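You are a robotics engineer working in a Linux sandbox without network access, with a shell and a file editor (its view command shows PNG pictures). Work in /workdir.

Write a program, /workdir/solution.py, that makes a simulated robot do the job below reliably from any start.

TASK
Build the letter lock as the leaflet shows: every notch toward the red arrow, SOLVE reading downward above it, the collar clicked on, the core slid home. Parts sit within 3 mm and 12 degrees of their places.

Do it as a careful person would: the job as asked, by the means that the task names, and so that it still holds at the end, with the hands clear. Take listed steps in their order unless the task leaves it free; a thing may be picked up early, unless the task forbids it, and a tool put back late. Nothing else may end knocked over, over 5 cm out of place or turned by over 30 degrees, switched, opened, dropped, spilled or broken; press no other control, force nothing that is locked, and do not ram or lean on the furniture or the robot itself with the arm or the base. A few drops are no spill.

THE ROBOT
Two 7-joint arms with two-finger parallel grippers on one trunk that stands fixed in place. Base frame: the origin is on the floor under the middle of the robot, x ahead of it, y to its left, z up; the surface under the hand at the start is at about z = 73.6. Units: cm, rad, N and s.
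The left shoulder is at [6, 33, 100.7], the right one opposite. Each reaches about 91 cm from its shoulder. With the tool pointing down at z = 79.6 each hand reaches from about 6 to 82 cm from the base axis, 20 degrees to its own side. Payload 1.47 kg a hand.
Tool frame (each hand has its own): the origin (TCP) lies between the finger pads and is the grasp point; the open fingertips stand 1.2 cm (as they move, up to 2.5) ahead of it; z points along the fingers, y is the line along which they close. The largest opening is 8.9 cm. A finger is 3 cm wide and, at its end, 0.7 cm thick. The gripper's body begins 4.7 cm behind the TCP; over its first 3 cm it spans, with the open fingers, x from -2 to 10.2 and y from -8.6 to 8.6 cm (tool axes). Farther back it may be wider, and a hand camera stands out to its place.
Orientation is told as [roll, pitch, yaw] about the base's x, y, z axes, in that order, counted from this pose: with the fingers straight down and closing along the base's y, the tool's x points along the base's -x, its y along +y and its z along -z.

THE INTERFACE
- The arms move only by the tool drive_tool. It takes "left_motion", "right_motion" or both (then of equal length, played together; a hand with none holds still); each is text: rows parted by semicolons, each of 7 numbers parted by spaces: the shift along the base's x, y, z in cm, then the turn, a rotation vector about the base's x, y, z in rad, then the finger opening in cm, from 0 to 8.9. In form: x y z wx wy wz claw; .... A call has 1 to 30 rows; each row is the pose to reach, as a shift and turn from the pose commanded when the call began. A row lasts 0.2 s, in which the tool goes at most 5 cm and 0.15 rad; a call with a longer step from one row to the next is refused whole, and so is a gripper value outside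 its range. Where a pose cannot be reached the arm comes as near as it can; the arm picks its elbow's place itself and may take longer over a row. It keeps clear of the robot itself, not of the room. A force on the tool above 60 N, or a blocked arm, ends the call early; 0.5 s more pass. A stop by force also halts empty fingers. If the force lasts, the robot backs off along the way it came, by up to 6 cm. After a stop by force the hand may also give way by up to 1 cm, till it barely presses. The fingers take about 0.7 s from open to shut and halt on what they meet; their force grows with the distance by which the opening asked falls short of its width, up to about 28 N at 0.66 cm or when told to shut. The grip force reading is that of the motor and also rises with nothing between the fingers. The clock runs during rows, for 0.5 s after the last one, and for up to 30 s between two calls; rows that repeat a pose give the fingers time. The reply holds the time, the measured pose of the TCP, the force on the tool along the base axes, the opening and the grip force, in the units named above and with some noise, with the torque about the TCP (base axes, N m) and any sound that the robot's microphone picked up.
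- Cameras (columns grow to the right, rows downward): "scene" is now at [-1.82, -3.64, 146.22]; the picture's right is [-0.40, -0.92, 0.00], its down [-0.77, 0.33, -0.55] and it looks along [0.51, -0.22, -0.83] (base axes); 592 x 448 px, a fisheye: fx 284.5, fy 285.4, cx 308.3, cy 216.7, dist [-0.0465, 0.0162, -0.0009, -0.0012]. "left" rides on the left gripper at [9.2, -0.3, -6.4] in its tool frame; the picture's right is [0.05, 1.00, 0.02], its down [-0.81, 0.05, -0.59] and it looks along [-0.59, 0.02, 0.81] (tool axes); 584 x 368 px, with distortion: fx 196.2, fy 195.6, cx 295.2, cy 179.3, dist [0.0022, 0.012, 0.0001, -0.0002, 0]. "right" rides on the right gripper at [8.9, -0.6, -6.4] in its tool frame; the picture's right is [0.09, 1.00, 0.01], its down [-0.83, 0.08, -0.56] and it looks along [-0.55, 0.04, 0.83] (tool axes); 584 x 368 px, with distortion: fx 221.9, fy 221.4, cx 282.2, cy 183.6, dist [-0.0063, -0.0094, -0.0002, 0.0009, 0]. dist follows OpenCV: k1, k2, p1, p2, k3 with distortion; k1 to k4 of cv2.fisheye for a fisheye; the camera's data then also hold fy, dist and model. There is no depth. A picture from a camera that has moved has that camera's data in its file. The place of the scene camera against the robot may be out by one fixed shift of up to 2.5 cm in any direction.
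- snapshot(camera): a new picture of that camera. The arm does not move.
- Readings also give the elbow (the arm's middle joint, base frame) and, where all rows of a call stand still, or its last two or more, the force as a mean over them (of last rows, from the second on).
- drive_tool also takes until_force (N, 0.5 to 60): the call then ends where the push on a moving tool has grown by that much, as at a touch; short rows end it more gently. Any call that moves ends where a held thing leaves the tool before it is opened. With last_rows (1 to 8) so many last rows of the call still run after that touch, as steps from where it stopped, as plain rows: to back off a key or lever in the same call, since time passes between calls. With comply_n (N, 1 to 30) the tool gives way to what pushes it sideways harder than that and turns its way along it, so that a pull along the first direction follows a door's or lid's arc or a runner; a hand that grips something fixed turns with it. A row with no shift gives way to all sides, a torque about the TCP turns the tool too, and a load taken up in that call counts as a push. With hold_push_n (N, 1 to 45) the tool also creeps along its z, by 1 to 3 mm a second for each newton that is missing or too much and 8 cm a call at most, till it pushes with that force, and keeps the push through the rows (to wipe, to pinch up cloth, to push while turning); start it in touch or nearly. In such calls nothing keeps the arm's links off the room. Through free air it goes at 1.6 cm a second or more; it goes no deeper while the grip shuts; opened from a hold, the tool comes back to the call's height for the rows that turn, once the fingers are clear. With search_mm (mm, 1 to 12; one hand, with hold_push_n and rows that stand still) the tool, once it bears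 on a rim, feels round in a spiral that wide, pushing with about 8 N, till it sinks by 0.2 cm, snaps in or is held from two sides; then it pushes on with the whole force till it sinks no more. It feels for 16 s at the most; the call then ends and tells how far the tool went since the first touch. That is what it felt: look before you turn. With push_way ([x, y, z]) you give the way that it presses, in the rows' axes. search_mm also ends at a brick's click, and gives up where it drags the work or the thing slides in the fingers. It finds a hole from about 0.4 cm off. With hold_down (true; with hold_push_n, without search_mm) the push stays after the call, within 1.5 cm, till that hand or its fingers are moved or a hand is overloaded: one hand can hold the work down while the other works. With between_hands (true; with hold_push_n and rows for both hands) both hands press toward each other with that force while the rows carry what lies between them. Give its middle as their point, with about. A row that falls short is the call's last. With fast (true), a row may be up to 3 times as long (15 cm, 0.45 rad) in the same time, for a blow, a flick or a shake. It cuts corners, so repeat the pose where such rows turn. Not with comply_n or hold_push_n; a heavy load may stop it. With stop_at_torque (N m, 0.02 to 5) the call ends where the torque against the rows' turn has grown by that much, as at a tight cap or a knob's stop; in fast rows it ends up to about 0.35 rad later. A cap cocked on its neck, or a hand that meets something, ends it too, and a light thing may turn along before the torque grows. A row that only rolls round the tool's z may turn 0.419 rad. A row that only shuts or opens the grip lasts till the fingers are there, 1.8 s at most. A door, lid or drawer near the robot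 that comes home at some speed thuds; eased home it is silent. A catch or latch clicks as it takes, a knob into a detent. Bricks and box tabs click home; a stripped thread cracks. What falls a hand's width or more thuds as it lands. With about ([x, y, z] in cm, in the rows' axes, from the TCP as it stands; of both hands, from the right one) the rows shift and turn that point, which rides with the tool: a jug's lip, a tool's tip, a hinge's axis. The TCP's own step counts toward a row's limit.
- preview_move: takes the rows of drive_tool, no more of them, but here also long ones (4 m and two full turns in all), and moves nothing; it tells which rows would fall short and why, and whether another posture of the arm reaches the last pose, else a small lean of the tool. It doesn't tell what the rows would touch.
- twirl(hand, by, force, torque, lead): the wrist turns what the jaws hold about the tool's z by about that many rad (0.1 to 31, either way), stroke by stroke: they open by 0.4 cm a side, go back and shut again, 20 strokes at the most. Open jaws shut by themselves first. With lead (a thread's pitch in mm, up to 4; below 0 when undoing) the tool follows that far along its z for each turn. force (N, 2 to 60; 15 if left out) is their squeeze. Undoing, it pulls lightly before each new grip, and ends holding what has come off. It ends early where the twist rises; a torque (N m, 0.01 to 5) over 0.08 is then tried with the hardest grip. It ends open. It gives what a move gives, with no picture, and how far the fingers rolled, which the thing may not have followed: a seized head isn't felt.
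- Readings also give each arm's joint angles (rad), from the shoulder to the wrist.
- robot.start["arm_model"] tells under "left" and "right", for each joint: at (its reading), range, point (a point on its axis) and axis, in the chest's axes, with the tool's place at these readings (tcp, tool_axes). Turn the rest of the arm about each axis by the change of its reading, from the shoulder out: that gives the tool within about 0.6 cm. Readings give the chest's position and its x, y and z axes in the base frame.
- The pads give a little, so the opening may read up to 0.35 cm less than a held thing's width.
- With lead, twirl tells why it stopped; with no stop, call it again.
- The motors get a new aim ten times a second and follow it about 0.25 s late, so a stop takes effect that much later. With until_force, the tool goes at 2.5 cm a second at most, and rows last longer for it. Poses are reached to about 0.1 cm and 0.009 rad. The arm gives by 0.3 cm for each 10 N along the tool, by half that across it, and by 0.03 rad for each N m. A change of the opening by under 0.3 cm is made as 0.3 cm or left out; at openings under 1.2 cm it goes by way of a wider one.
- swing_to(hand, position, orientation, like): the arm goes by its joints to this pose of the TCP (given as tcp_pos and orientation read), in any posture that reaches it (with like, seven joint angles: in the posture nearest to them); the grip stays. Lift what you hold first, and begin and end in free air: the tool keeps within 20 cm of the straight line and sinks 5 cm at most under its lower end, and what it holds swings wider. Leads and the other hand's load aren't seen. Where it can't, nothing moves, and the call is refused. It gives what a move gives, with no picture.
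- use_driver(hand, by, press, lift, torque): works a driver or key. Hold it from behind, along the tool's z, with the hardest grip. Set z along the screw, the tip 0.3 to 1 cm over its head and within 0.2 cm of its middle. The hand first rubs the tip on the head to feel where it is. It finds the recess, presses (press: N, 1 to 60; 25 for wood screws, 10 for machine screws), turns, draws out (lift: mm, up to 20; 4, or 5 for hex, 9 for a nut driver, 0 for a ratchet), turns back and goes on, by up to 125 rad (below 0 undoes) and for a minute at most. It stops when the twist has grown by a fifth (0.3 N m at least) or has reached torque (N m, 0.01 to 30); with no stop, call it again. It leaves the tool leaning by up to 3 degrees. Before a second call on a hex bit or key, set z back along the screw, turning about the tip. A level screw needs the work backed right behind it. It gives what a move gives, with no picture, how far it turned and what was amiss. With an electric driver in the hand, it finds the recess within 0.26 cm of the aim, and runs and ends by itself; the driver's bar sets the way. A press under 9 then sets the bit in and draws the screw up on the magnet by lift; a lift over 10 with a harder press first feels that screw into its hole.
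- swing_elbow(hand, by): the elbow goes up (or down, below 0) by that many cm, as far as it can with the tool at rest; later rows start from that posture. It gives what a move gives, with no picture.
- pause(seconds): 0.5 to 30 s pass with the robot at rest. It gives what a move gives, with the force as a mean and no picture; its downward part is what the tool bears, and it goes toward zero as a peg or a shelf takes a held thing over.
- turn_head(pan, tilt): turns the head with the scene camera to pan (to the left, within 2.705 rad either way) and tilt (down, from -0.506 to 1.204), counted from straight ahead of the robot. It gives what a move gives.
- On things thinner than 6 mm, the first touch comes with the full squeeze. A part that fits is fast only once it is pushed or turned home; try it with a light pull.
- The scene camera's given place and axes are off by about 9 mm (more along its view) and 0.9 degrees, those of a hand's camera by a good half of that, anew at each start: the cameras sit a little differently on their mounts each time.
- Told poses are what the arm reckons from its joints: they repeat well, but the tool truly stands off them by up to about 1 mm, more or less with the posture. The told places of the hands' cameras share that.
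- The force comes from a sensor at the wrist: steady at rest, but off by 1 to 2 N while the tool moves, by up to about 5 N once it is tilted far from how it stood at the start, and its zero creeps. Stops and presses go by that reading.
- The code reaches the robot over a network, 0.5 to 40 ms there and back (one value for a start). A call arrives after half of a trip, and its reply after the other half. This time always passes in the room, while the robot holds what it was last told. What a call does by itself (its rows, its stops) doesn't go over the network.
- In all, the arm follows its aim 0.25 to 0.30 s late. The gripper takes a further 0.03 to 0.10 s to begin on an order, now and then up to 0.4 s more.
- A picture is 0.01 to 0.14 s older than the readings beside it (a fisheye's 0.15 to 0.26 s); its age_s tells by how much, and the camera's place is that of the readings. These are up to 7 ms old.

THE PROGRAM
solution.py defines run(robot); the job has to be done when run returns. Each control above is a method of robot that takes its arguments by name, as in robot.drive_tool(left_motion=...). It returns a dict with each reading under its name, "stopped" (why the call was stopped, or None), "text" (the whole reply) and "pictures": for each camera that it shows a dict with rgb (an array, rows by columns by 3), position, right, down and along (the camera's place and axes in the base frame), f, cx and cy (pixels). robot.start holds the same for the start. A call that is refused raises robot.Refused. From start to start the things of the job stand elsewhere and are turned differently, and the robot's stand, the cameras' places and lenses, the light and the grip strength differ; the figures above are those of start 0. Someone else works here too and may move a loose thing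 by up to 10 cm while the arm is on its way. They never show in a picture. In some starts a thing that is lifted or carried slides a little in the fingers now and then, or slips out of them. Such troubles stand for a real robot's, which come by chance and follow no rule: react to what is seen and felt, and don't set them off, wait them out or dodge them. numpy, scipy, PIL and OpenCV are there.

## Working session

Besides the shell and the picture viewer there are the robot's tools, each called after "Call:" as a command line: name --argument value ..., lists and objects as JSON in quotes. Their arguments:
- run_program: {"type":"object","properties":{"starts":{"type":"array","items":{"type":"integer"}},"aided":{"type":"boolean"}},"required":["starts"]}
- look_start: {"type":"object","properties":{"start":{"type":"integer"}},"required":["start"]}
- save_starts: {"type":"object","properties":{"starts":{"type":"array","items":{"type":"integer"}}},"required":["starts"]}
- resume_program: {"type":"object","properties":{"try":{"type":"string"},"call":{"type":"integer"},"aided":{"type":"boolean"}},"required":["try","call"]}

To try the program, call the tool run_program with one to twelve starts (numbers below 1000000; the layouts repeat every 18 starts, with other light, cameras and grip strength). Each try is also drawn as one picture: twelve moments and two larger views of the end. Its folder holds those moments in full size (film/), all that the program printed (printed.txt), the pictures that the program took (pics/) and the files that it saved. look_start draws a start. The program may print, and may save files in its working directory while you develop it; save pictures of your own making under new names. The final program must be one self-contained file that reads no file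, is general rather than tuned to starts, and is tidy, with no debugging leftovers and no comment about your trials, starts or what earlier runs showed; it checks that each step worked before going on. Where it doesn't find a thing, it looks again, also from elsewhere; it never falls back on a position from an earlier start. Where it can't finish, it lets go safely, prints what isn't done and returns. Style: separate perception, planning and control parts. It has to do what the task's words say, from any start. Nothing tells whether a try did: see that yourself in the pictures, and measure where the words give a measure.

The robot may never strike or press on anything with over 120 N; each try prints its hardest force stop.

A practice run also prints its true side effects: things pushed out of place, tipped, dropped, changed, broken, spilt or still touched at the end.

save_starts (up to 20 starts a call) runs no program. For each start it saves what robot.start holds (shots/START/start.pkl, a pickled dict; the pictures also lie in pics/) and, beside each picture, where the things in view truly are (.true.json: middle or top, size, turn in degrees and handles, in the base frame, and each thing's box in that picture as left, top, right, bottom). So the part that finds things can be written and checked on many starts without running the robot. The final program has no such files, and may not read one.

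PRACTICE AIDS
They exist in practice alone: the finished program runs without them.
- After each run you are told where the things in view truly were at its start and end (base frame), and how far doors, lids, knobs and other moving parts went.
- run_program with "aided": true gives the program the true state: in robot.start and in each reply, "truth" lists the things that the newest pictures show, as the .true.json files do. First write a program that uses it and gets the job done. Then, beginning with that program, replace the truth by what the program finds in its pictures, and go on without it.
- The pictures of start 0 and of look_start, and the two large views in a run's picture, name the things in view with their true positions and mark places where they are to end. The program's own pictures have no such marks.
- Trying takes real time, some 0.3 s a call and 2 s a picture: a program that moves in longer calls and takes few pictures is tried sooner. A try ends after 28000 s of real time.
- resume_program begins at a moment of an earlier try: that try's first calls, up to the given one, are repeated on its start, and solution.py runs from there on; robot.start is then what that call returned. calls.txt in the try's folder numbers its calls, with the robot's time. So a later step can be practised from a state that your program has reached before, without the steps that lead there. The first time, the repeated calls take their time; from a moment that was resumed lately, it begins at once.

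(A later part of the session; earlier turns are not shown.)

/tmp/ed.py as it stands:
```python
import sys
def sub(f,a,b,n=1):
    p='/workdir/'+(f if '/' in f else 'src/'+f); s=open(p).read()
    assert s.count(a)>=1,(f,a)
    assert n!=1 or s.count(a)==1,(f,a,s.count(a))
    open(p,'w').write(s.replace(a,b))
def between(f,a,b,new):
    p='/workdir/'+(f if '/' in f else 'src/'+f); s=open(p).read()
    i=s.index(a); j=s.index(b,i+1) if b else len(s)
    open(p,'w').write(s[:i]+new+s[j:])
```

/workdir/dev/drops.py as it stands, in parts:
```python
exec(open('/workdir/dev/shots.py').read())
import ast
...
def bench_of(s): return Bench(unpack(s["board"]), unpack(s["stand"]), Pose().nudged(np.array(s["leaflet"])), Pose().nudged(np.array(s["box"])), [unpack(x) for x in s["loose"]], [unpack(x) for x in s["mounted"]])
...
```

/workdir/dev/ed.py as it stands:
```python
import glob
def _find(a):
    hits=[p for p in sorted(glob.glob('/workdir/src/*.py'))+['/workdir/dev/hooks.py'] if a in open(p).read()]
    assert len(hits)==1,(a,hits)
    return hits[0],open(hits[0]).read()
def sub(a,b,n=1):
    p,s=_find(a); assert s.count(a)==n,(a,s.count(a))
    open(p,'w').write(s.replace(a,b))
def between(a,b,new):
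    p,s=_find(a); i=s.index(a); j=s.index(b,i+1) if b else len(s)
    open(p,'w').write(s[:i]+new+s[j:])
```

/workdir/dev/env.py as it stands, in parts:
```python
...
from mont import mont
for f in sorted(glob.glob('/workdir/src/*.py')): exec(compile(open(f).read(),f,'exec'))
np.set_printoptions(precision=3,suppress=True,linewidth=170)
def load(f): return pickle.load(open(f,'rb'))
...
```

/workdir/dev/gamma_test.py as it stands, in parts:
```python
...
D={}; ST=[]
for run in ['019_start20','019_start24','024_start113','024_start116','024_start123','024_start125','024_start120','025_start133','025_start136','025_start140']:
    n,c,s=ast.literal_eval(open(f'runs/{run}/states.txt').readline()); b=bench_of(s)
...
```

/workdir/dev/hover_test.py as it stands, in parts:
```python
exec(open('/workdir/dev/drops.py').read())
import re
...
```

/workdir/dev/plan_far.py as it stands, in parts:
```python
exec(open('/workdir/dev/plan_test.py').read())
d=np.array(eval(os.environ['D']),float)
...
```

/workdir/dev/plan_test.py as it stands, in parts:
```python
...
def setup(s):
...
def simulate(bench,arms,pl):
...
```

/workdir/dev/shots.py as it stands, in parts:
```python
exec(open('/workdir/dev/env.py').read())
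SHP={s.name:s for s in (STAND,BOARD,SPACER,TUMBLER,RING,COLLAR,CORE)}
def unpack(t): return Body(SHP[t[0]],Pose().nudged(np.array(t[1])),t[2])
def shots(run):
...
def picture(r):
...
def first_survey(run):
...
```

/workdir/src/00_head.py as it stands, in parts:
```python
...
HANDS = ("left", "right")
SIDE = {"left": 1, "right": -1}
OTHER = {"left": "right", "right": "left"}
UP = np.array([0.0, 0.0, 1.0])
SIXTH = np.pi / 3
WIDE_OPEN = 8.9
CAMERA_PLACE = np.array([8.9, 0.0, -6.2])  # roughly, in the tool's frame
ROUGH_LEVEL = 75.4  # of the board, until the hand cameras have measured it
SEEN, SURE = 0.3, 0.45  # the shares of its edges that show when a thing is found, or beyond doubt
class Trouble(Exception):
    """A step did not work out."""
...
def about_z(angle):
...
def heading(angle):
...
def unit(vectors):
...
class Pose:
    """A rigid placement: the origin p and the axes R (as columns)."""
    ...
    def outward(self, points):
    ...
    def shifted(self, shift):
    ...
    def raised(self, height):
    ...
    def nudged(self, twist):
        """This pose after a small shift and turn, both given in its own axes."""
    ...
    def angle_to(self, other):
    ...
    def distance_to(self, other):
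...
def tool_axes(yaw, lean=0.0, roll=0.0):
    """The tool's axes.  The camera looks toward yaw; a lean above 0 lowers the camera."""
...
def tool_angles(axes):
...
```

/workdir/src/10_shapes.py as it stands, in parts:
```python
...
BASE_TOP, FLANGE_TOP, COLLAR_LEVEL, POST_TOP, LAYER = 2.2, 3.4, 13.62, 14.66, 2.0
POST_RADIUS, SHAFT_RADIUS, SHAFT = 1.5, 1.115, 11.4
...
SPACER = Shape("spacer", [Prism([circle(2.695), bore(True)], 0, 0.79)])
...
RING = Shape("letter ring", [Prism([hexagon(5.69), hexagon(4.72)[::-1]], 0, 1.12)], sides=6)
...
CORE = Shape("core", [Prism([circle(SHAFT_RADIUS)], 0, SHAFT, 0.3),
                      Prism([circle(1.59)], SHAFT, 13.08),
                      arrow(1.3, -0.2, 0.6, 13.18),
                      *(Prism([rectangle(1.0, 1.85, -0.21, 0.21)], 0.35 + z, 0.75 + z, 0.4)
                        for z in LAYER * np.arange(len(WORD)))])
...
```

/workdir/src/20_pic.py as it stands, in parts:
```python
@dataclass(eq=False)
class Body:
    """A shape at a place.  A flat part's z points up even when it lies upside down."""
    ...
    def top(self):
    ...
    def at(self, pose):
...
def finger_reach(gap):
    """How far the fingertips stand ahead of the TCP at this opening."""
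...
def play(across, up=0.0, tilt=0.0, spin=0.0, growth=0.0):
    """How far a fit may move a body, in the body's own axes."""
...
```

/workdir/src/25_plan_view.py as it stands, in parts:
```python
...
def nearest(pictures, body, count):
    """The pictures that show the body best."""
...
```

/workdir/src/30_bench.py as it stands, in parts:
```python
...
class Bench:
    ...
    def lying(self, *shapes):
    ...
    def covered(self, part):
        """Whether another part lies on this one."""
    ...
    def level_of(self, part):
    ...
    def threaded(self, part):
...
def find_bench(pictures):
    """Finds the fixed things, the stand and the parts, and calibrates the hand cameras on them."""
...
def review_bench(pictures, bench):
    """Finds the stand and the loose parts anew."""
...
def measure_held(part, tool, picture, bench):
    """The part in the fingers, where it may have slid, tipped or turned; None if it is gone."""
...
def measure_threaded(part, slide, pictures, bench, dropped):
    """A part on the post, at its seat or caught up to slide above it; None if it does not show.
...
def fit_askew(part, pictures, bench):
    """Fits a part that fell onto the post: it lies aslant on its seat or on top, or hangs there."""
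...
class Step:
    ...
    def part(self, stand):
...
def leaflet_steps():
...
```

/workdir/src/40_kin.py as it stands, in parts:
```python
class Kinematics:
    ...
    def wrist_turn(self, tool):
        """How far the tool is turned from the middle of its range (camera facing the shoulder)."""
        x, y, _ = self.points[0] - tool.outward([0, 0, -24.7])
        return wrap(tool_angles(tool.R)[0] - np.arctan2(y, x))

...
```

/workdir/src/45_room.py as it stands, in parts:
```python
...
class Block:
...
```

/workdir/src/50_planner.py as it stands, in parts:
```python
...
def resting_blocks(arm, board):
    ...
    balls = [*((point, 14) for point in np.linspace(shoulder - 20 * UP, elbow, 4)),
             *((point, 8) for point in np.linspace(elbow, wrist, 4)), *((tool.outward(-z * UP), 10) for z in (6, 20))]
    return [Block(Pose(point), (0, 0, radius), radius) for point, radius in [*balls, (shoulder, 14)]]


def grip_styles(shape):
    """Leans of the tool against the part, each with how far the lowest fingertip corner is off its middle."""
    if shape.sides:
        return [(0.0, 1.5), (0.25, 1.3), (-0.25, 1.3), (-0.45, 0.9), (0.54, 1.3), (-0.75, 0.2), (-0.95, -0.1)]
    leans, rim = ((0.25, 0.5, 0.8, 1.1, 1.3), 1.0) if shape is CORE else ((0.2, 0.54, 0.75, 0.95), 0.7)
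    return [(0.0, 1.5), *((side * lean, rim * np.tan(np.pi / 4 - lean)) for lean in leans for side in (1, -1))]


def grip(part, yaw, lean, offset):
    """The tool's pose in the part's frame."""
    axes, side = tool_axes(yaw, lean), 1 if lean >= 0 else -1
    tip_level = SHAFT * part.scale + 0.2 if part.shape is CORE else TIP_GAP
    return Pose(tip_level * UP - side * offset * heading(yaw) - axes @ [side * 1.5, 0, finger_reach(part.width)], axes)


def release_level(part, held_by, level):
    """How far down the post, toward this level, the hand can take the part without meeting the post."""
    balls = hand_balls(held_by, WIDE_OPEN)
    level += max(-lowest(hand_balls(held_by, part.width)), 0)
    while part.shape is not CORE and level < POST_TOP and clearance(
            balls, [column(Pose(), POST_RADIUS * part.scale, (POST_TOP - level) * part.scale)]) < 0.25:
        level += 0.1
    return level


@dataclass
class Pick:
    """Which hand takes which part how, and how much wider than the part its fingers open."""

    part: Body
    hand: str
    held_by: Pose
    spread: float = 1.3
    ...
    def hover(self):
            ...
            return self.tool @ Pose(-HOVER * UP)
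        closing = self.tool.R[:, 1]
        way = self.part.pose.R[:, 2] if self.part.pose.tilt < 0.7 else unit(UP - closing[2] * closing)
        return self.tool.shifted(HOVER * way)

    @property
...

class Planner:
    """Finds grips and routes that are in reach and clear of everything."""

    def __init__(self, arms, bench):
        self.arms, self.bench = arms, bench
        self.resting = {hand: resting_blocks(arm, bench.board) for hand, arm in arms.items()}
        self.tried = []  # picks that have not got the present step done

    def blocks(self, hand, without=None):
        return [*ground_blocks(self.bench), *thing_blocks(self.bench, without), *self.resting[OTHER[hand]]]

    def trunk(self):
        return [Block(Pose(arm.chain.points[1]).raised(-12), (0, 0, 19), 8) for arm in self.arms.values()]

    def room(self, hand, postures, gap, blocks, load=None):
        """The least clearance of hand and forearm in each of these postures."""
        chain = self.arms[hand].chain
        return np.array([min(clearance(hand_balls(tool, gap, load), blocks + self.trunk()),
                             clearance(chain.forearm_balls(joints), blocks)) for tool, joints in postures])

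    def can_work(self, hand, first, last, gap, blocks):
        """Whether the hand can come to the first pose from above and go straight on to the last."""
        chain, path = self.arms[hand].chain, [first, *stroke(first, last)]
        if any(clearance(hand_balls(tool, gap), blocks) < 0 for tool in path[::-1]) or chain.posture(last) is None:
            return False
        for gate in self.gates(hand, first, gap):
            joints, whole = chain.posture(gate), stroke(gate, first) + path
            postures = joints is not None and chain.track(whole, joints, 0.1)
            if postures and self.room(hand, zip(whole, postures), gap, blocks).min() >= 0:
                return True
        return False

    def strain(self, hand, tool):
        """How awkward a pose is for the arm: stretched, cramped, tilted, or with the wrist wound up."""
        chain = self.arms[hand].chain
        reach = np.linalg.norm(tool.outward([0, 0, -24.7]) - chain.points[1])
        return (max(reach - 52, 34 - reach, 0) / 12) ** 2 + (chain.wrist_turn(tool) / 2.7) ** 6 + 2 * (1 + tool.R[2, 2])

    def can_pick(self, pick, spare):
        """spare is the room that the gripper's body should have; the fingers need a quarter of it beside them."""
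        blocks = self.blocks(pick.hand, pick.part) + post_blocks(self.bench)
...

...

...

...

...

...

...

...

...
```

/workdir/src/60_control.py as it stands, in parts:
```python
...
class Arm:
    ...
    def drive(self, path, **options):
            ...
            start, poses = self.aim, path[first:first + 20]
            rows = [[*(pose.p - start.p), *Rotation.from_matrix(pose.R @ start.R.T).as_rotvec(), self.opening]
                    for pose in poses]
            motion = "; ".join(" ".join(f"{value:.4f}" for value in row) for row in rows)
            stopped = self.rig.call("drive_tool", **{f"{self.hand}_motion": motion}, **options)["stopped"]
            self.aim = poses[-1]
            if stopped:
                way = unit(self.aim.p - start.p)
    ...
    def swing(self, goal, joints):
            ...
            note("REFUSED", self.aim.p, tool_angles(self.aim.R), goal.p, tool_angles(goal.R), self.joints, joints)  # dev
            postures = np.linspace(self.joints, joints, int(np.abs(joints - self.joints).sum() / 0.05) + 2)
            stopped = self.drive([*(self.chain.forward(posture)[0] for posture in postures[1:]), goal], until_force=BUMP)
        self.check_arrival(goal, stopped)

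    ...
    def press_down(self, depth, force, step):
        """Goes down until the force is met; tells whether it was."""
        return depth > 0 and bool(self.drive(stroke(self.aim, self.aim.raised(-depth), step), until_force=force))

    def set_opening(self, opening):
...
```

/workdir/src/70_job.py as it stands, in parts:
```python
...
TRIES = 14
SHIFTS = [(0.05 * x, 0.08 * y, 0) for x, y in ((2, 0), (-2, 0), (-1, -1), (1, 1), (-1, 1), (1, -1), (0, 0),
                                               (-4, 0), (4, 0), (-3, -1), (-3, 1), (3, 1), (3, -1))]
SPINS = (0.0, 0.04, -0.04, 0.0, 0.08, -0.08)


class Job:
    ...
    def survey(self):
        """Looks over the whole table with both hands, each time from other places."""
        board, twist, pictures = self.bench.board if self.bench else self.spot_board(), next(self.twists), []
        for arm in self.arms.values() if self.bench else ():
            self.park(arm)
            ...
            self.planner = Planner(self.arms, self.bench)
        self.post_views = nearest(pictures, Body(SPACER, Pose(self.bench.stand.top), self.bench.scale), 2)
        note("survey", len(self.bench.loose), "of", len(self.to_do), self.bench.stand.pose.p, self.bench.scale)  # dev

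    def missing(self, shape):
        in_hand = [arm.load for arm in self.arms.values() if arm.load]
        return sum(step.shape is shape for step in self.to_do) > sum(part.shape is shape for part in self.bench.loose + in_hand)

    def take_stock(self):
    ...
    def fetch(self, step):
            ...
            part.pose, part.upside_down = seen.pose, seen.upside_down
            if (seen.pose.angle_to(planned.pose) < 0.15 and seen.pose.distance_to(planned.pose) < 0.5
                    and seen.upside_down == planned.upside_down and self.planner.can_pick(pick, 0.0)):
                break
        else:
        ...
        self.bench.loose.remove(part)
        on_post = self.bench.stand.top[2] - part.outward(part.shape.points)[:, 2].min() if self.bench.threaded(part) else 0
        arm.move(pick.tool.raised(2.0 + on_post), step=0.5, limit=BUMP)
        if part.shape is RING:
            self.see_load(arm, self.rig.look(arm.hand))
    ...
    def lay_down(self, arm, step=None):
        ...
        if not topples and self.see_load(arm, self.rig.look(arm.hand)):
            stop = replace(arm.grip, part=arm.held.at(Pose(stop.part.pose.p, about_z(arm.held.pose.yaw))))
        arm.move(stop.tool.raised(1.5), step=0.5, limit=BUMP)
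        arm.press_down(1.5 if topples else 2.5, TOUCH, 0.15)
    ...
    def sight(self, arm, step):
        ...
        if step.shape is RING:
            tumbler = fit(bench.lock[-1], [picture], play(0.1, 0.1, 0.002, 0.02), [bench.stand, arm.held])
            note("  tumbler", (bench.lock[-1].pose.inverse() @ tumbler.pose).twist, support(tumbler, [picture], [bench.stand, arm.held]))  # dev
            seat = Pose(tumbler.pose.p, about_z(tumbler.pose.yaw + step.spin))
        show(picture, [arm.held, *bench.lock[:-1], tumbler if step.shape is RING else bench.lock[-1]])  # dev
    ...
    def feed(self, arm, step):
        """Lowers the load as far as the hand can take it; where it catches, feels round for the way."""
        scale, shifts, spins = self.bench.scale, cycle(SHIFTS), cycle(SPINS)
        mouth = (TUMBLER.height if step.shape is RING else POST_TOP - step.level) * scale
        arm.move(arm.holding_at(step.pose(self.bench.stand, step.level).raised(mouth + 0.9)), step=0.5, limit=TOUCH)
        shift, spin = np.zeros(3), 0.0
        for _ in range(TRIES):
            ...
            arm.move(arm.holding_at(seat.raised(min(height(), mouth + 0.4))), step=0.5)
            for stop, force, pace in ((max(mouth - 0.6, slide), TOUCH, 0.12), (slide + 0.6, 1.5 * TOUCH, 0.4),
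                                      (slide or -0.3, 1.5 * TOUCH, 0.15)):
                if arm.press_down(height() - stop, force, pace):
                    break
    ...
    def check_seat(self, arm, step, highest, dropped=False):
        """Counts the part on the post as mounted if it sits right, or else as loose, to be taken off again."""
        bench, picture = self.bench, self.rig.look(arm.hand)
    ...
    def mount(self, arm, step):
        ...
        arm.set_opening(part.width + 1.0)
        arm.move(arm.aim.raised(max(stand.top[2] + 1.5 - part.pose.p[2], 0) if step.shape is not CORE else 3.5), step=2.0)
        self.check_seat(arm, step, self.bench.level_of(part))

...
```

```bash
cd /workdir && cat > /tmp/e.py <<'EOF'
exec(open('/workdir/dev/ed.py').read())
sub('''             *((point, 8) for point in np.linspace(elbow, wrist, 4)), *((tool.outward(-z * UP), 10) for z in (6, 20))]
    return [Block(Pose(point), (0, 0, radius), radius) for point, radius in [*balls, (shoulder, 14)]]
''','''             *((point, 8) for point in np.linspace(elbow, wrist, 4)),
             *((tool.outward(-z * UP), 10) for z in (6, 20)), (shoulder, 14)]
    return [Block(Pose(point), (0, 0, radius), radius) for point, radius in balls]
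''')
between('def grip_styles(','@dataclass','''def grip_styles(shape):
    """Leans of the tool, each with how far the lowest fingertip corner is off the part's middle."""
    if shape.sides:
        return [(0.0, 1.5), (0.25, 1.3), (-0.25, 1.3), (-0.45, 0.9),
                (0.54, 1.3), (-0.75, 0.2), (-0.95, -0.1)]
    leans = (0.25, 0.5, 0.8, 1.1, 1.3) if shape is CORE else (0.2, 0.54, 0.75, 0.95)
    rim = 1.0 if shape is CORE else 0.7
    return [(0.0, 1.5), *((side * lean, rim * np.tan(np.pi / 4 - lean))
                          for lean in leans for side in (1, -1))]


def grip(part, yaw, lean, offset):
    """The tool's pose in the part's frame."""
    axes, side = tool_axes(yaw, lean), 1 if lean >= 0 else -1
    tip_level = SHAFT * part.scale + 0.2 if part.shape is CORE else TIP_GAP
    corner = tip_level * UP - side * offset * heading(yaw)
    return Pose(corner - axes @ [side * 1.5, 0, finger_reach(part.width)], axes)


def release_level(part, held_by, level):
    """How far down toward this level the hand can take the part without meeting the post."""
    balls = hand_balls(held_by, WIDE_OPEN)
    level += max(-lowest(hand_balls(held_by, part.width)), 0)
    while part.shape is not CORE and level < POST_TOP:
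        post = column(Pose(), POST_RADIUS * part.scale, (POST_TOP - level) * part.scale)
        if clearance(balls, [post]) >= 0.25:
            break
        level += 0.1
    return level


''')
sub('''        closing = self.tool.R[:, 1]
        way = self.part.pose.R[:, 2] if self.part.pose.tilt < 0.7 else unit(UP - closing[2] * closing)
        return self.tool.shifted(HOVER * way)
''','''        if self.part.pose.tilt < 0.7:
            return self.tool.shifted(HOVER * self.part.pose.R[:, 2])
        closing = self.tool.R[:, 1]
        return self.tool.shifted(HOVER * unit(UP - closing[2] * closing))
''')
between('class Planner:',None,'''class Planner:
    """Finds grips and routes that are in reach and clear of everything."""

    MARGINS = ((1.0, 1.3), (0.3, 1.0), (0.0, 0.6))  # room to spare and spread, from ample to tight

    def __init__(self, arms, bench):
        self.arms, self.bench = arms, bench
        self.resting = {hand: resting_blocks(arm, bench.board) for hand, arm in arms.items()}
        self.trunk = [Block(Pose(arm.chain.points[1]).raised(-12), (0, 0, 19), 8)
                      for arm in arms.values()]
        self.tried = []  # picks that have not got the present step done

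    def blocks(self, hand, without=None):
        return (ground_blocks(self.bench) + thing_blocks(self.bench, without)
                + self.resting[OTHER[hand]])

    def room(self, hand, postures, gap, blocks, load=None):
        """The least clearance of hand and forearm in each of these postures."""
        chain = self.arms[hand].chain
        return np.array([min(clearance(hand_balls(tool, gap, load), blocks + self.trunk),
                             clearance(chain.forearm_balls(joints), blocks))
                         for tool, joints in postures])

    def can_work(self, hand, first, last, gap, blocks):
        """Whether the hand can come to the first pose from above and go straight on to the last."""
        chain, path = self.arms[hand].chain, [first, *stroke(first, last)]
        blocked = any(clearance(hand_balls(tool, gap), blocks) < 0 for tool in path[::-1])
        if blocked or chain.posture(last) is None:
            return False
        for gate in self.gates(hand, first, gap):
            joints, whole = chain.posture(gate), stroke(gate, first) + path
            postures = joints is not None and chain.track(whole, joints, 0.1)
            if postures and self.room(hand, zip(whole, postures), gap, blocks).min() >= 0:
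                return True
        return False

    def strain(self, hand, tool):
        """How awkward a pose is: the arm stretched or cramped, the wrist wound up or tilted."""
        chain = self.arms[hand].chain
        reach = np.linalg.norm(tool.outward(WRIST) - chain.points[1])
        return ((max(reach - 52, 34 - reach, 0) / 12) ** 2 + (chain.wrist_turn(tool) / 2.7) ** 6
                + 2 * (1 + tool.R[2, 2]))

    def can_pick(self, pick, spare):
        """spare is the room for the gripper's body; the fingers get a quarter of it sideways."""
        blocks = self.blocks(pick.hand, pick.part) + post_blocks(self.bench)
        balls = hand_balls(pick.tool, pick.opening)
        swayed = np.vstack([balls + [*(spare / 4 * heading(i * SIXTH)), 0] for i in range(6)])
        return (not self.bench.covered(pick.part)
                and clearance(balls[balls[:, 3] > 1], blocks) >= spare
                and clearance(swayed, blocks) >= 0
                and self.can_work(pick.hand, pick.hover, pick.tool, pick.opening, blocks))

    def can_mount(self, pick, step):
        """The camera has to see the post and a ring's letters; a ring must not be let fall."""
        level = release_level(pick.part, pick.held_by, step.level)
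        first, last = (step.pose(self.bench.stand, z) @ pick.held_by for z in (ABOVE_POST, level))
        least_lean, most_slide = (-0.35, 0.55) if step.shape is RING else (-0.9, 5.5)
        blocks = self.blocks(pick.hand, pick.part)
        return (not pick.part.upside_down
                and least_lean < tool_angles(first.R)[1] < 0.7 and level - step.level < most_slide
                and self.can_work(pick.hand, first, last, pick.opening, blocks))

    def style_cost(self, part, lean, offset, step):
        """Upright grips and short slides are best.  Parts that lie on something go first."""
        cost = (4 if part.shape.sides else 7) * abs(lean)
        if step:
            slide = release_level(part, grip(part, 0, lean, offset), step.level) - step.level
            cost += (4 if part.shape is RING else 0.1) * slide
        return cost + (8 * part.upside_down - 10 * (self.bench.level_of(part) > 0.35))

    def costed_picks(self, part, step):
        yaws = np.linspace(0, 2 * np.pi, part.shape.sides or 24, endpoint=False) + np.pi / 2
        for lean, offset in grip_styles(part.shape):
            style_cost = self.style_cost(part, lean, offset, step)
            for hand, yaw in product(HANDS, yaws):
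                pick = Pick(part, hand, grip(part, yaw, lean, offset))
                cost = style_cost + self.strain(hand, pick.tool)
                if step:
                    cost += self.strain(hand, step.pose(self.bench.stand, POST_TOP) @ pick.held_by)
                cost += 3 * sum(old.hand == hand and old.held_by.angle_to(pick.held_by) < 0.3
                                for old in self.tried)
                if cost < 25 + 5 * part.upside_down:
                    yield cost, pick

    def ranked_picks(self, parts, step=None, spread=1.3):
        """All ways to take one of the parts (and to mount it, given the step), easiest first."""
        options = [option for part in parts for option in self.costed_picks(part, step)]
        options.sort(key=lambda option: option[0])
        return [replace(pick, spread=spread) for _, pick in options]

    def direct_pick(self, parts, step, spare=1.0, spread=1.3):
        """The easiest way to take one of the parts and mount it, or turn it over; or None."""
        for pick in self.ranked_picks(parts, step, spread):
            if self.can_pick(pick, spare) and (pick.turns_over or self.can_mount(pick, step)):
                return pick
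        return None

    def free_spots(self, pick):
        """Spots on the board with room for the part, the roomiest and handiest first."""
        depth, length = (6, 30) if pick.turns_over else (12, 36)
        spots = self.bench.board.outward([(x, y, 0) for x in range(-depth, min(depth + 1, 10), 3)
                                          for y in range(-length, length + 1, 3)])
        room = np.min([block.distance(spots + UP) for block in thing_blocks(self.bench)], axis=0)
        remoteness = np.hypot(spots[:, 0] - 44, (spots[:, 1] - 8 * SIDE[pick.hand]) / 2)
        return [spots[i] for i in np.argsort(remoteness / 4 - np.minimum(room, 8)) if room[i] > 4.5]

    def stopover(self, pick, step=None):
        """The same grip with the part on a free spot that is handy for the step, or None."""
        wanted_next = step and pick.part.shape is step.shape and not pick.turns_over
        for spot in self.free_spots(pick)[:15 if wanted_next else 60]:
            laid = [pick.set_down(Pose(spot, about_z(yaw))) for yaw in np.arange(12) * SIXTH / 2]
            laid.sort(key=lambda option: self.strain(pick.hand, option.tool))
            for option in laid[:6 if wanted_next else 12]:
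                if (self.can_pick(option, 0.1 if pick.turns_over else 0.5)
                        and (not wanted_next or self.direct_pick([option.part], step))):
                    return option
        return None

    def neighbours(self, parts):
        """The other loose parts that lie close to these or to the stand, the closest first."""
        def distance(other):
            return min(other.pose.distance_to(thing.pose) for thing in (self.bench.stand, *parts))

        others = (other for other in self.bench.loose if other not in parts)
        return sorted((other for other in others if distance(other) < 13), key=distance)

    def next_pick(self, step):
        """A pick that mounts a part, or else brings it, or what is in its way, to a better spot."""
        parts = self.bench.lying(step.shape)
        if not parts:
            raise Trouble(f"no {step.shape.name} can be found")
        on_post = [part for part in parts if self.bench.threaded(part.at(part.pose.raised(-1)))]
        parts = on_post or parts
        groups = [parts, *([other] for other in self.neighbours(parts))]
        for group, (spare, spread) in product(groups, self.MARGINS):
            direct = group is parts and self.direct_pick(parts, step, spare, spread)
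            if direct:
                return direct
            picks = self.ranked_picks(group, spread=spread)
            for pick in islice((pick for pick in picks if self.can_pick(pick, spare)), 3):
                if self.stopover(pick, step):
                    return pick
        raise Trouble(f"no {step.shape.name} can be reached")

    def post_view(self, step):
        """A pick of nothing above the post, from which the hand's camera looks down on it."""
        above = step.pose(self.bench.stand, ABOVE_POST + step.shape.height)
        return self.ranked_picks([Body(SPACER, above, self.bench.scale)])[0]

    def gates(self, hand, tool, gap, load=None):
        """Poses above this one that are high enough to swing to and from."""
        rise = max(self.bench.stand.top[2] + 3.2 - lowest(hand_balls(tool, gap, load)), 0)
        inward = unit((self.arms[hand].chain.points[0] - tool.p) * [1, 1, 0])
        return [tool.shifted(pull * inward + (rise + more) * UP)
                for pull, more in ((0, 0), (0, 4), (5, 0), (-5, 2), (6, 5), (11, 2), (14, 8))]

    def roomy(self, arm, postures, wanted):
        """Whether a way has the room that is wanted, or at least as much as its ends have."""
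        blocks = self.blocks(arm.hand) + post_blocks(self.bench)
        room = self.room(arm.hand, postures, arm.gap, blocks, arm.load)
        return room.min() >= min(wanted, room[0] - 0.1, room[-1] - 0.1)

    def straight(self, arm, start, joints, end, wanted):
        """The posture in which a straight way ends, or None if it cannot be gone."""
        path = [start, *stroke(start, end, 2.0)]
        postures = joints is not None and arm.chain.track(path, joints)
        return postures[-1] if postures and self.roomy(arm, zip(path, postures), wanted) else None

    def can_swing(self, arm, first, last, wanted):
        postures = np.linspace(first, last, int(np.abs(last - first).sum() / 0.08) + 2)
        path = [arm.chain.forward(joints)[0] for joints in postures]
        places = np.array([tool.p for tool in path])
        line = np.linspace(places[0], places[-1], 20)
        astray = np.linalg.norm(places[:, None] - line, axis=-1).min(1).max()
        return (astray < 18 and places[:, 2].min() > line[:, 2].min() - 4
                and self.roomy(arm, zip(path, postures), wanted))

    def route(self, hand, goal):
        """Legs to the goal, each a pose with the posture to swing to, or None to go straight."""
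        arm = self.arms[hand]
        if (arm.aim.distance_to(goal) < 6 and arm.aim.angle_to(goal) < 0.4
                and self.straight(arm, arm.aim, arm.joints, goal, 1.0) is not None):
            return [(goal, None)]
        for spare in (1.0, 0.0):
            exits = [(gate, self.straight(arm, arm.aim, arm.joints, gate, spare))
                     for gate in self.gates(hand, arm.aim, arm.gap, arm.load)]
            entries = [(gate, arm.chain.posture(gate))
                       for gate in self.gates(hand, goal, arm.gap, arm.load)]
            exits = [leg for leg in exits if leg[1] is not None]
            entries = [leg for leg in entries if self.straight(arm, *leg, goal, spare) is not None]
            for between, (i, j) in product(([], [rest_leg(arm, self.bench.board)]),
                                           sorted(np.ndindex(len(exits), len(entries)), key=sum)):
                legs = [exits[i], *between, entries[j]]
                if all(self.can_swing(arm, first[1], last[1], spare + 1.5)
                       for first, last in zip(legs, legs[1:])):
                    return [(exits[i][0], None), *legs[1:], (goal, None)]
        raise Trouble(f"there is no free way for the {hand} hand")


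def rest_leg(arm, board=None):
    """Where a hand waits, with its posture: high over its own end of the board."""
    side = SIDE[arm.hand]
    aside = max(35, 40 + side * board.pose.p[1] if board else 0)
    tool = Pose([31, side * aside, 106], tool_axes(-side * 1.2))
    tool = tool.raised(0.5 * arm.load.height if arm.load else 0)
    return tool, arm.chain.posture(tool)


def survey_legs(arm, board, twist):
    """Poses, with their postures, from which a hand sees its half of the board."""
    legs, side = [], SIDE[arm.hand]
    height = board.pose.p[2] + 21.6 + (arm.load.height if arm.load else 0)
    for along, way, lean in ((42, -1, -0.35), (24, -1, -0.35), (20, -1, 0.35),
                             (8, -1, -0.2), (2, 1, -0.35), (28, 1, -0.3)):
        axes = tool_axes(board.pose.yaw + side * way * (np.pi / 2 + twist), lean)
        for back in range(0, 17, 4):
            camera = board.pose.outward([-back, side * (along + 15 * twist), 0])
            tool = Pose([*(camera - axes @ CAMERA_PLACE)[:2], height], axes)
            joints = arm.chain.posture(tool)
            if joints is not None and joints[3] > 0.7:
                legs.append((tool, joints))
                break
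    return [*legs, rest_leg(arm, board)]


''')
sub('''CAMERA_PLACE = np.array([8.9, 0.0, -6.2])  # roughly, in the tool's frame
''','''CAMERA_PLACE, WRIST = (8.9, 0.0, -6.2), (0.0, 0.0, -24.7)  # roughly, in the tool's frame
''')
sub('tool.outward([0, 0, -24.7])','tool.outward(WRIST)',2)
# ---- control
sub('''            rows = [[*(pose.p - start.p), *Rotation.from_matrix(pose.R @ start.R.T).as_rotvec(), self.opening]
                    for pose in poses]
            motion = "; ".join(" ".join(f"{value:.4f}" for value in row) for row in rows)
            stopped = self.rig.call("drive_tool", **{f"{self.hand}_motion": motion}, **options)["stopped"]
            self.aim = poses[-1]
''','''            rows = [[*Pose(pose.p - start.p, pose.R @ start.R.T).twist, self.opening]
                    for pose in poses]
            motion = "; ".join(" ".join(f"{value:.4f}" for value in row) for row in rows)
            reply = self.rig.call("drive_tool", **{f"{self.hand}_motion": motion}, **options)
            self.aim, stopped = poses[-1], reply["stopped"]
''')
sub('''            postures = np.linspace(self.joints, joints, int(np.abs(joints - self.joints).sum() / 0.05) + 2)
            stopped = self.drive([*(self.chain.forward(posture)[0] for posture in postures[1:]), goal], until_force=BUMP)
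''','''            count = int(np.abs(joints - self.joints).sum() / 0.05) + 2
            postures = np.linspace(self.joints, joints, count)[1:]
            path = [self.chain.forward(posture)[0] for posture in postures]
            stopped = self.drive([*path, goal], until_force=BUMP)
''')
sub('''        return depth > 0 and bool(self.drive(stroke(self.aim, self.aim.raised(-depth), step), until_force=force))
''','''        path = stroke(self.aim, self.aim.raised(-depth), step)
        return depth > 0 and bool(self.drive(path, until_force=force))
''')
# ---- job
between('SHIFTS = [','SPINS =','''SHIFTS = [(0.05 * x, 0.08 * y, 0)
          for x, y in ((2, 0), (-2, 0), (-1, -1), (1, 1), (-1, 1), (1, -1), (0, 0),
                       (-4, 0), (4, 0), (-3, -1), (-3, 1), (3, 1), (3, -1))]
''')
sub('''        board, twist, pictures = self.bench.board if self.bench else self.spot_board(), next(self.twists), []
''','''        board = self.bench.board if self.bench else self.spot_board()
        twist, pictures = next(self.twists), []
''')
sub('''        self.post_views = nearest(pictures, Body(SPACER, Pose(self.bench.stand.top), self.bench.scale), 2)
''','''        post_top = Body(SPACER, Pose(self.bench.stand.top), self.bench.scale)
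        self.post_views = nearest(pictures, post_top, 2)
''')
sub('''        in_hand = [arm.load for arm in self.arms.values() if arm.load]
        return sum(step.shape is shape for step in self.to_do) > sum(part.shape is shape for part in self.bench.loose + in_hand)
''','''        parts = self.bench.loose + [arm.load for arm in self.arms.values() if arm.load]
        return (sum(step.shape is shape for step in self.to_do)
                > sum(part.shape is shape for part in parts))
''')
sub('''            if (seen.pose.angle_to(planned.pose) < 0.15 and seen.pose.distance_to(planned.pose) < 0.5
                    and seen.upside_down == planned.upside_down and self.planner.can_pick(pick, 0.0)):
''','''            if (seen.pose.angle_to(planned.pose) < 0.15 and seen.upside_down == planned.upside_down
                    and seen.pose.distance_to(planned.pose) < 0.5
                    and self.planner.can_pick(pick, 0.0)):
''')
sub('''        on_post = self.bench.stand.top[2] - part.outward(part.shape.points)[:, 2].min() if self.bench.threaded(part) else 0
        arm.move(pick.tool.raised(2.0 + on_post), step=0.5, limit=BUMP)
''','''        lift = 2.0
        if self.bench.threaded(part):
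            lift += self.bench.stand.top[2] - part.outward(part.shape.points)[:, 2].min()
        arm.move(pick.tool.raised(lift), step=0.5, limit=BUMP)
''')
sub('''            stop = replace(arm.grip, part=arm.held.at(Pose(stop.part.pose.p, about_z(arm.held.pose.yaw))))
''','''            place = Pose(stop.part.pose.p, about_z(arm.held.pose.yaw))
            stop = replace(arm.grip, part=arm.held.at(place))
''')
sub('''play(0.1, 0.1, 0.002, 0.02), [bench.stand, arm.held])
''','''play(0.1, 0.1, 0.002, 0.02),
                          [bench.stand, arm.held])
''')
sub('"""Lowers the load as far as the hand can take it; where it catches, feels round for the way."""','"""Lowers the load as far as the hand can take it; where it catches, feels for the way."""')
sub('''        arm.move(arm.holding_at(step.pose(self.bench.stand, step.level).raised(mouth + 0.9)), step=0.5, limit=TOUCH)
''','''        seat = step.pose(self.bench.stand, step.level)
        arm.move(arm.holding_at(seat.raised(mouth + 0.9)), step=0.5, limit=TOUCH)
''')
sub('''TOUCH, 0.12), (slide + 0.6, 1.5 * TOUCH, 0.4),
''','''TOUCH, 0.12),
                                      (slide + 0.6, 1.5 * TOUCH, 0.4),
''')
sub('"""Counts the part on the post as mounted if it sits right, or else as loose, to be taken off again."""','"""Counts the part on the post as mounted if it sits right, else as one to take off."""')
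sub('''        arm.move(arm.aim.raised(max(stand.top[2] + 1.5 - part.pose.p[2], 0) if step.shape is not CORE else 3.5), step=2.0)
''','''        rise = 3.5 if step.shape is CORE else max(stand.top[2] + 1.5 - part.pose.p[2], 0)
        arm.move(arm.aim.raised(rise), step=2.0)
''')
EOF
python3 /tmp/e.py; for f in src/*.py; do awk 'length>100 && !/# dev$/ {print}' $f; done
cat > dev/equiv.py <<'EOF'
import sys,os,hashlib
srcdir=sys.argv[1]; sys.argv=['x']
_open=open
def open(f,*a):
    if f=='/workdir/dev/env.py':
        import io; return io.StringIO(_open(f).read().replace('/workdir/src/',srcdir+'/'))
    return _open(f,*a)
exec(open('/workdir/dev/plan_test.py').read())
exec(open('/workdir/dev/drops.py').read().replace("exec(open('/workdir/dev/shots.py').read())","exec(open('/workdir/dev/shots.py').read().split('\\n',1)[1])"))
def P(x): return None if x is None else (x.shape.name,x.pose.twist.round(4).tolist(),x.upside_down)
for run in ('024_start123','030_start232'):
    Pi,_=first_survey(run); b=find_bench(Pi); print(b.leaflet.twist,b.box.twist); [print(P(x)) for x in [b.board,b.stand,*b.loose]]
    review_bench(Pi,b); print(P(b.stand),len(b.loose)); del Pi
S,F=shots('030_start232'); states=[ast.literal_eval(l) for l in open('/workdir/runs/030_start232/states.txt')]
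for n in (1,3,16):
    c=[c for k,c,s in states if k==n][0]; b=bench_of([s for k,cc,s in states if k==n-1][-1]); st=leaflet_steps()[n-1]
    print(P(measure_threaded(st.part(b.stand),3,[picture(S[c])],b,False)),P(fit_askew(st.part(b.stand),[picture(S[c])],b)))
    k=max(k for k in F if k<c); pic=picture(S[k]); x=unpack(F[k][0][0]); x=x.at(x.pose.nudged(np.array([.3,0,0,0,.3,0])))
    print(P(measure_held(x,pic.hands[HANDS.index(pic.camera)][0],pic,b)))
for s,fl in ((8,''),(9,'1'),(15,''),(14,'1')):
    os.environ['FLIP']=fl; bb,arms,pl=setup(s); print(simulate(bb,arms,pl),[a.joints for a in arms.values()],[[l[0].twist for l in survey_legs(a,bb.board,.3)] for a in arms.values()],pl.post_view(leaflet_steps()[2]).tool.twist)
EOF
export OMP_NUM_THREADS=1 OPENBLAS_NUM_THREADS=1; (timeout 570 python3 dev/equiv.py /workdir/src > /tmp/n.txt 2>&1 & timeout 570 python3 dev/equiv.py /workdir/bak/027pre/src > /tmp/o.txt 2>&1; wait); wc /tmp/n.txt /tmp/o.txt; diff /tmp/n.txt /tmp/o.txt | cut -c1-300 | head -20; tail -n 4 /tmp/n.txt | cut -c1-250
```

```text
  51  423 3621 /tmp/n.txt
  51  423 3621 /tmp/o.txt
 102  846 7242 total
  File "/workdir/dev/equiv.py", line 17, in <module>
    print(P(measure_threaded(st.part(b.stand),3,[picture(S[c])],b,False)),P(fit_askew(st.part(b.stand),[picture(S[c])],b)))
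                                                         ~^^^
KeyError: 590
```

```bash
cd /workdir; sed -i 's/for n in (1,3,16)/for n in (15,)/; s/^for run in (.*/for run in ():/' dev/equiv.py; export OMP_NUM_THREADS=1 OPENBLAS_NUM_THREADS=1; (timeout 570 python3 dev/equiv.py /workdir/src > /tmp/n.txt 2>&1 & timeout 570 python3 dev/equiv.py /workdir/bak/027pre/src > /tmp/o.txt 2>&1; wait); wc /tmp/n.txt /tmp/o.txt; diff /tmp/n.txt /tmp/o.txt | cut -c1-300 | head -20; tail -n 4 /tmp/n.txt | cut -c1-330
cat > dev/lint.py <<'EOF'
import ast,collections,re
s=open('/tmp/final.py').read(); t=ast.parse(s)
words=collections.Counter(n.id if isinstance(n,ast.Name) else n.attr for n in ast.walk(t) if isinstance(n,(ast.Name,ast.Attribute)) and isinstance(n.ctx,ast.Load))
for n in ast.walk(t):
    if isinstance(n,(ast.FunctionDef,ast.ClassDef)) and not words[n.name] and not n.name.startswith('__'): print('unused def',n.name)
    if isinstance(n,(ast.Name,ast.Attribute)) and isinstance(n.ctx,ast.Store) and not words[getattr(n,'id',None) or n.attr] and getattr(n,'id','')!='_': print('unused name',getattr(n,'id',None) or n.attr,n.lineno)
    if isinstance(n,ast.alias) and not words[n.asname or n.name]: print('unused import',n.name)
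    if isinstance(n,ast.FunctionDef):
        L={m.id for m in ast.walk(n) if isinstance(m,ast.Name) and isinstance(m.ctx,ast.Load)}
        for m in ast.walk(n):
            if isinstance(m,ast.Name) and isinstance(m.ctx,ast.Store) and m.id not in L and m.id!='_': print('unused local',n.name,m.id)
        for a in n.args.args:
            if a.arg not in L: print('unused arg',n.name,a.arg)
import builtins,symtable
def walk(tb):
    yield tb
    for c in tb.get_children(): yield from walk(c)
top=symtable.symtable(s,'f','exec'); G={x.get_name() for x in top.get_symbols() if x.is_assigned() or x.is_imported() or x.is_namespace()}
for tb in walk(top):
    for x in tb.get_symbols():
        if x.is_global() and x.get_name() not in G and not hasattr(builtins,x.get_name()): print('UNDEFINED',x.get_name(),tb.get_name())
EOF
python3 dev/build.py final; cp solution.py /tmp/final.py; python3 dev/lint.py; python3 dev/build.py dev
```

```text
    6   656  5046 /tmp/n.txt
    6   656  5046 /tmp/o.txt
   12  1312 10092 total
['r0', 'r0', 'r5', 'r2', 'l-3', 'r5', 'r0', 'r-4', 'r-3', 'l-2', 'r-5', 'r-2', 'l-2', 'l-5(tumbler->[44.  9.])', 'r0', 'r-2', 'r0', 'r0'] [array([-0.08 , -0.793, -0.   ,  2.424,  0.   ,  1.511,  1.862]), array([ 0.392,  0.554,  0.   ,  1.002, -0.   ,  1.586, -0.318])] [[array([49.943, 27.45 , 96.263, -2.083, -1.985, -0.368]), ar
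['l0', 'l0', 'r5', 'l0', 'l0', 'r5', 'r0', 'l0', 'r0', 'l0', 'l0', 'r5FLIP-10(letter ring->[ 41. -15.])', 'l0', 'l-5', 'l0', 'r5FLIP-15(letter ring->[ 43. -15.])', 'r0', 'r0(core->[ 43. -18.])', 'r5FLIP20(collar->[55. -7.])', 'r0', 'r0'] [array([-0.137, -0.786,  0.   ,  2.42 , -0.   ,  1.507,  1.804]), array([ 0.769, -0.08 , -0.
['r0', 'r0', 'r5', 'l0', 'l0', 'r5', 'r0', 'l0', 'r0', 'l0', 'l0', 'r0', 'r0', 'l0', 'r0', 'r0', 'l-13(core->[45.  9.])', 'r0'] [array([-0.08 , -0.794, -0.   ,  2.424,  0.   ,  1.511,  1.862]), array([ 0.542, -0.07 , -0.   ,  1.833,  0.   ,  1.379,  1.478])] [[array([40.653, 29.567, 97.702, -2.099, -1.97 , -0.371]), array([44.87
['l0', 'l0', 'r5', 'l0', 'l0', 'r5', 'r0', 'r0', 'r0', 'l0', 'l0', 'r5FLIP-15(letter ring->[ 46. -14.])', 'r5FLIP20(letter ring->[ 47. -26.])', 'r0', 'l-8', 'l-3', "r5'", 'l5FLIP-26(collar->[54. 13.])', 'l0', 'r0'] [array([-0.08 , -0.794, -0.   ,  2.425, -0.   ,  1.511,  1.862]), array([ 0.675, -0.011,  0.   ,  1.731,  0.   ,  1
unused def run
UNDEFINED self top
```

```bash
cd /workdir && python3 dev/build.py dev && mkdir -p bak/027 && cp -r src solution.py bak/027/
```

```text
(no output)
```

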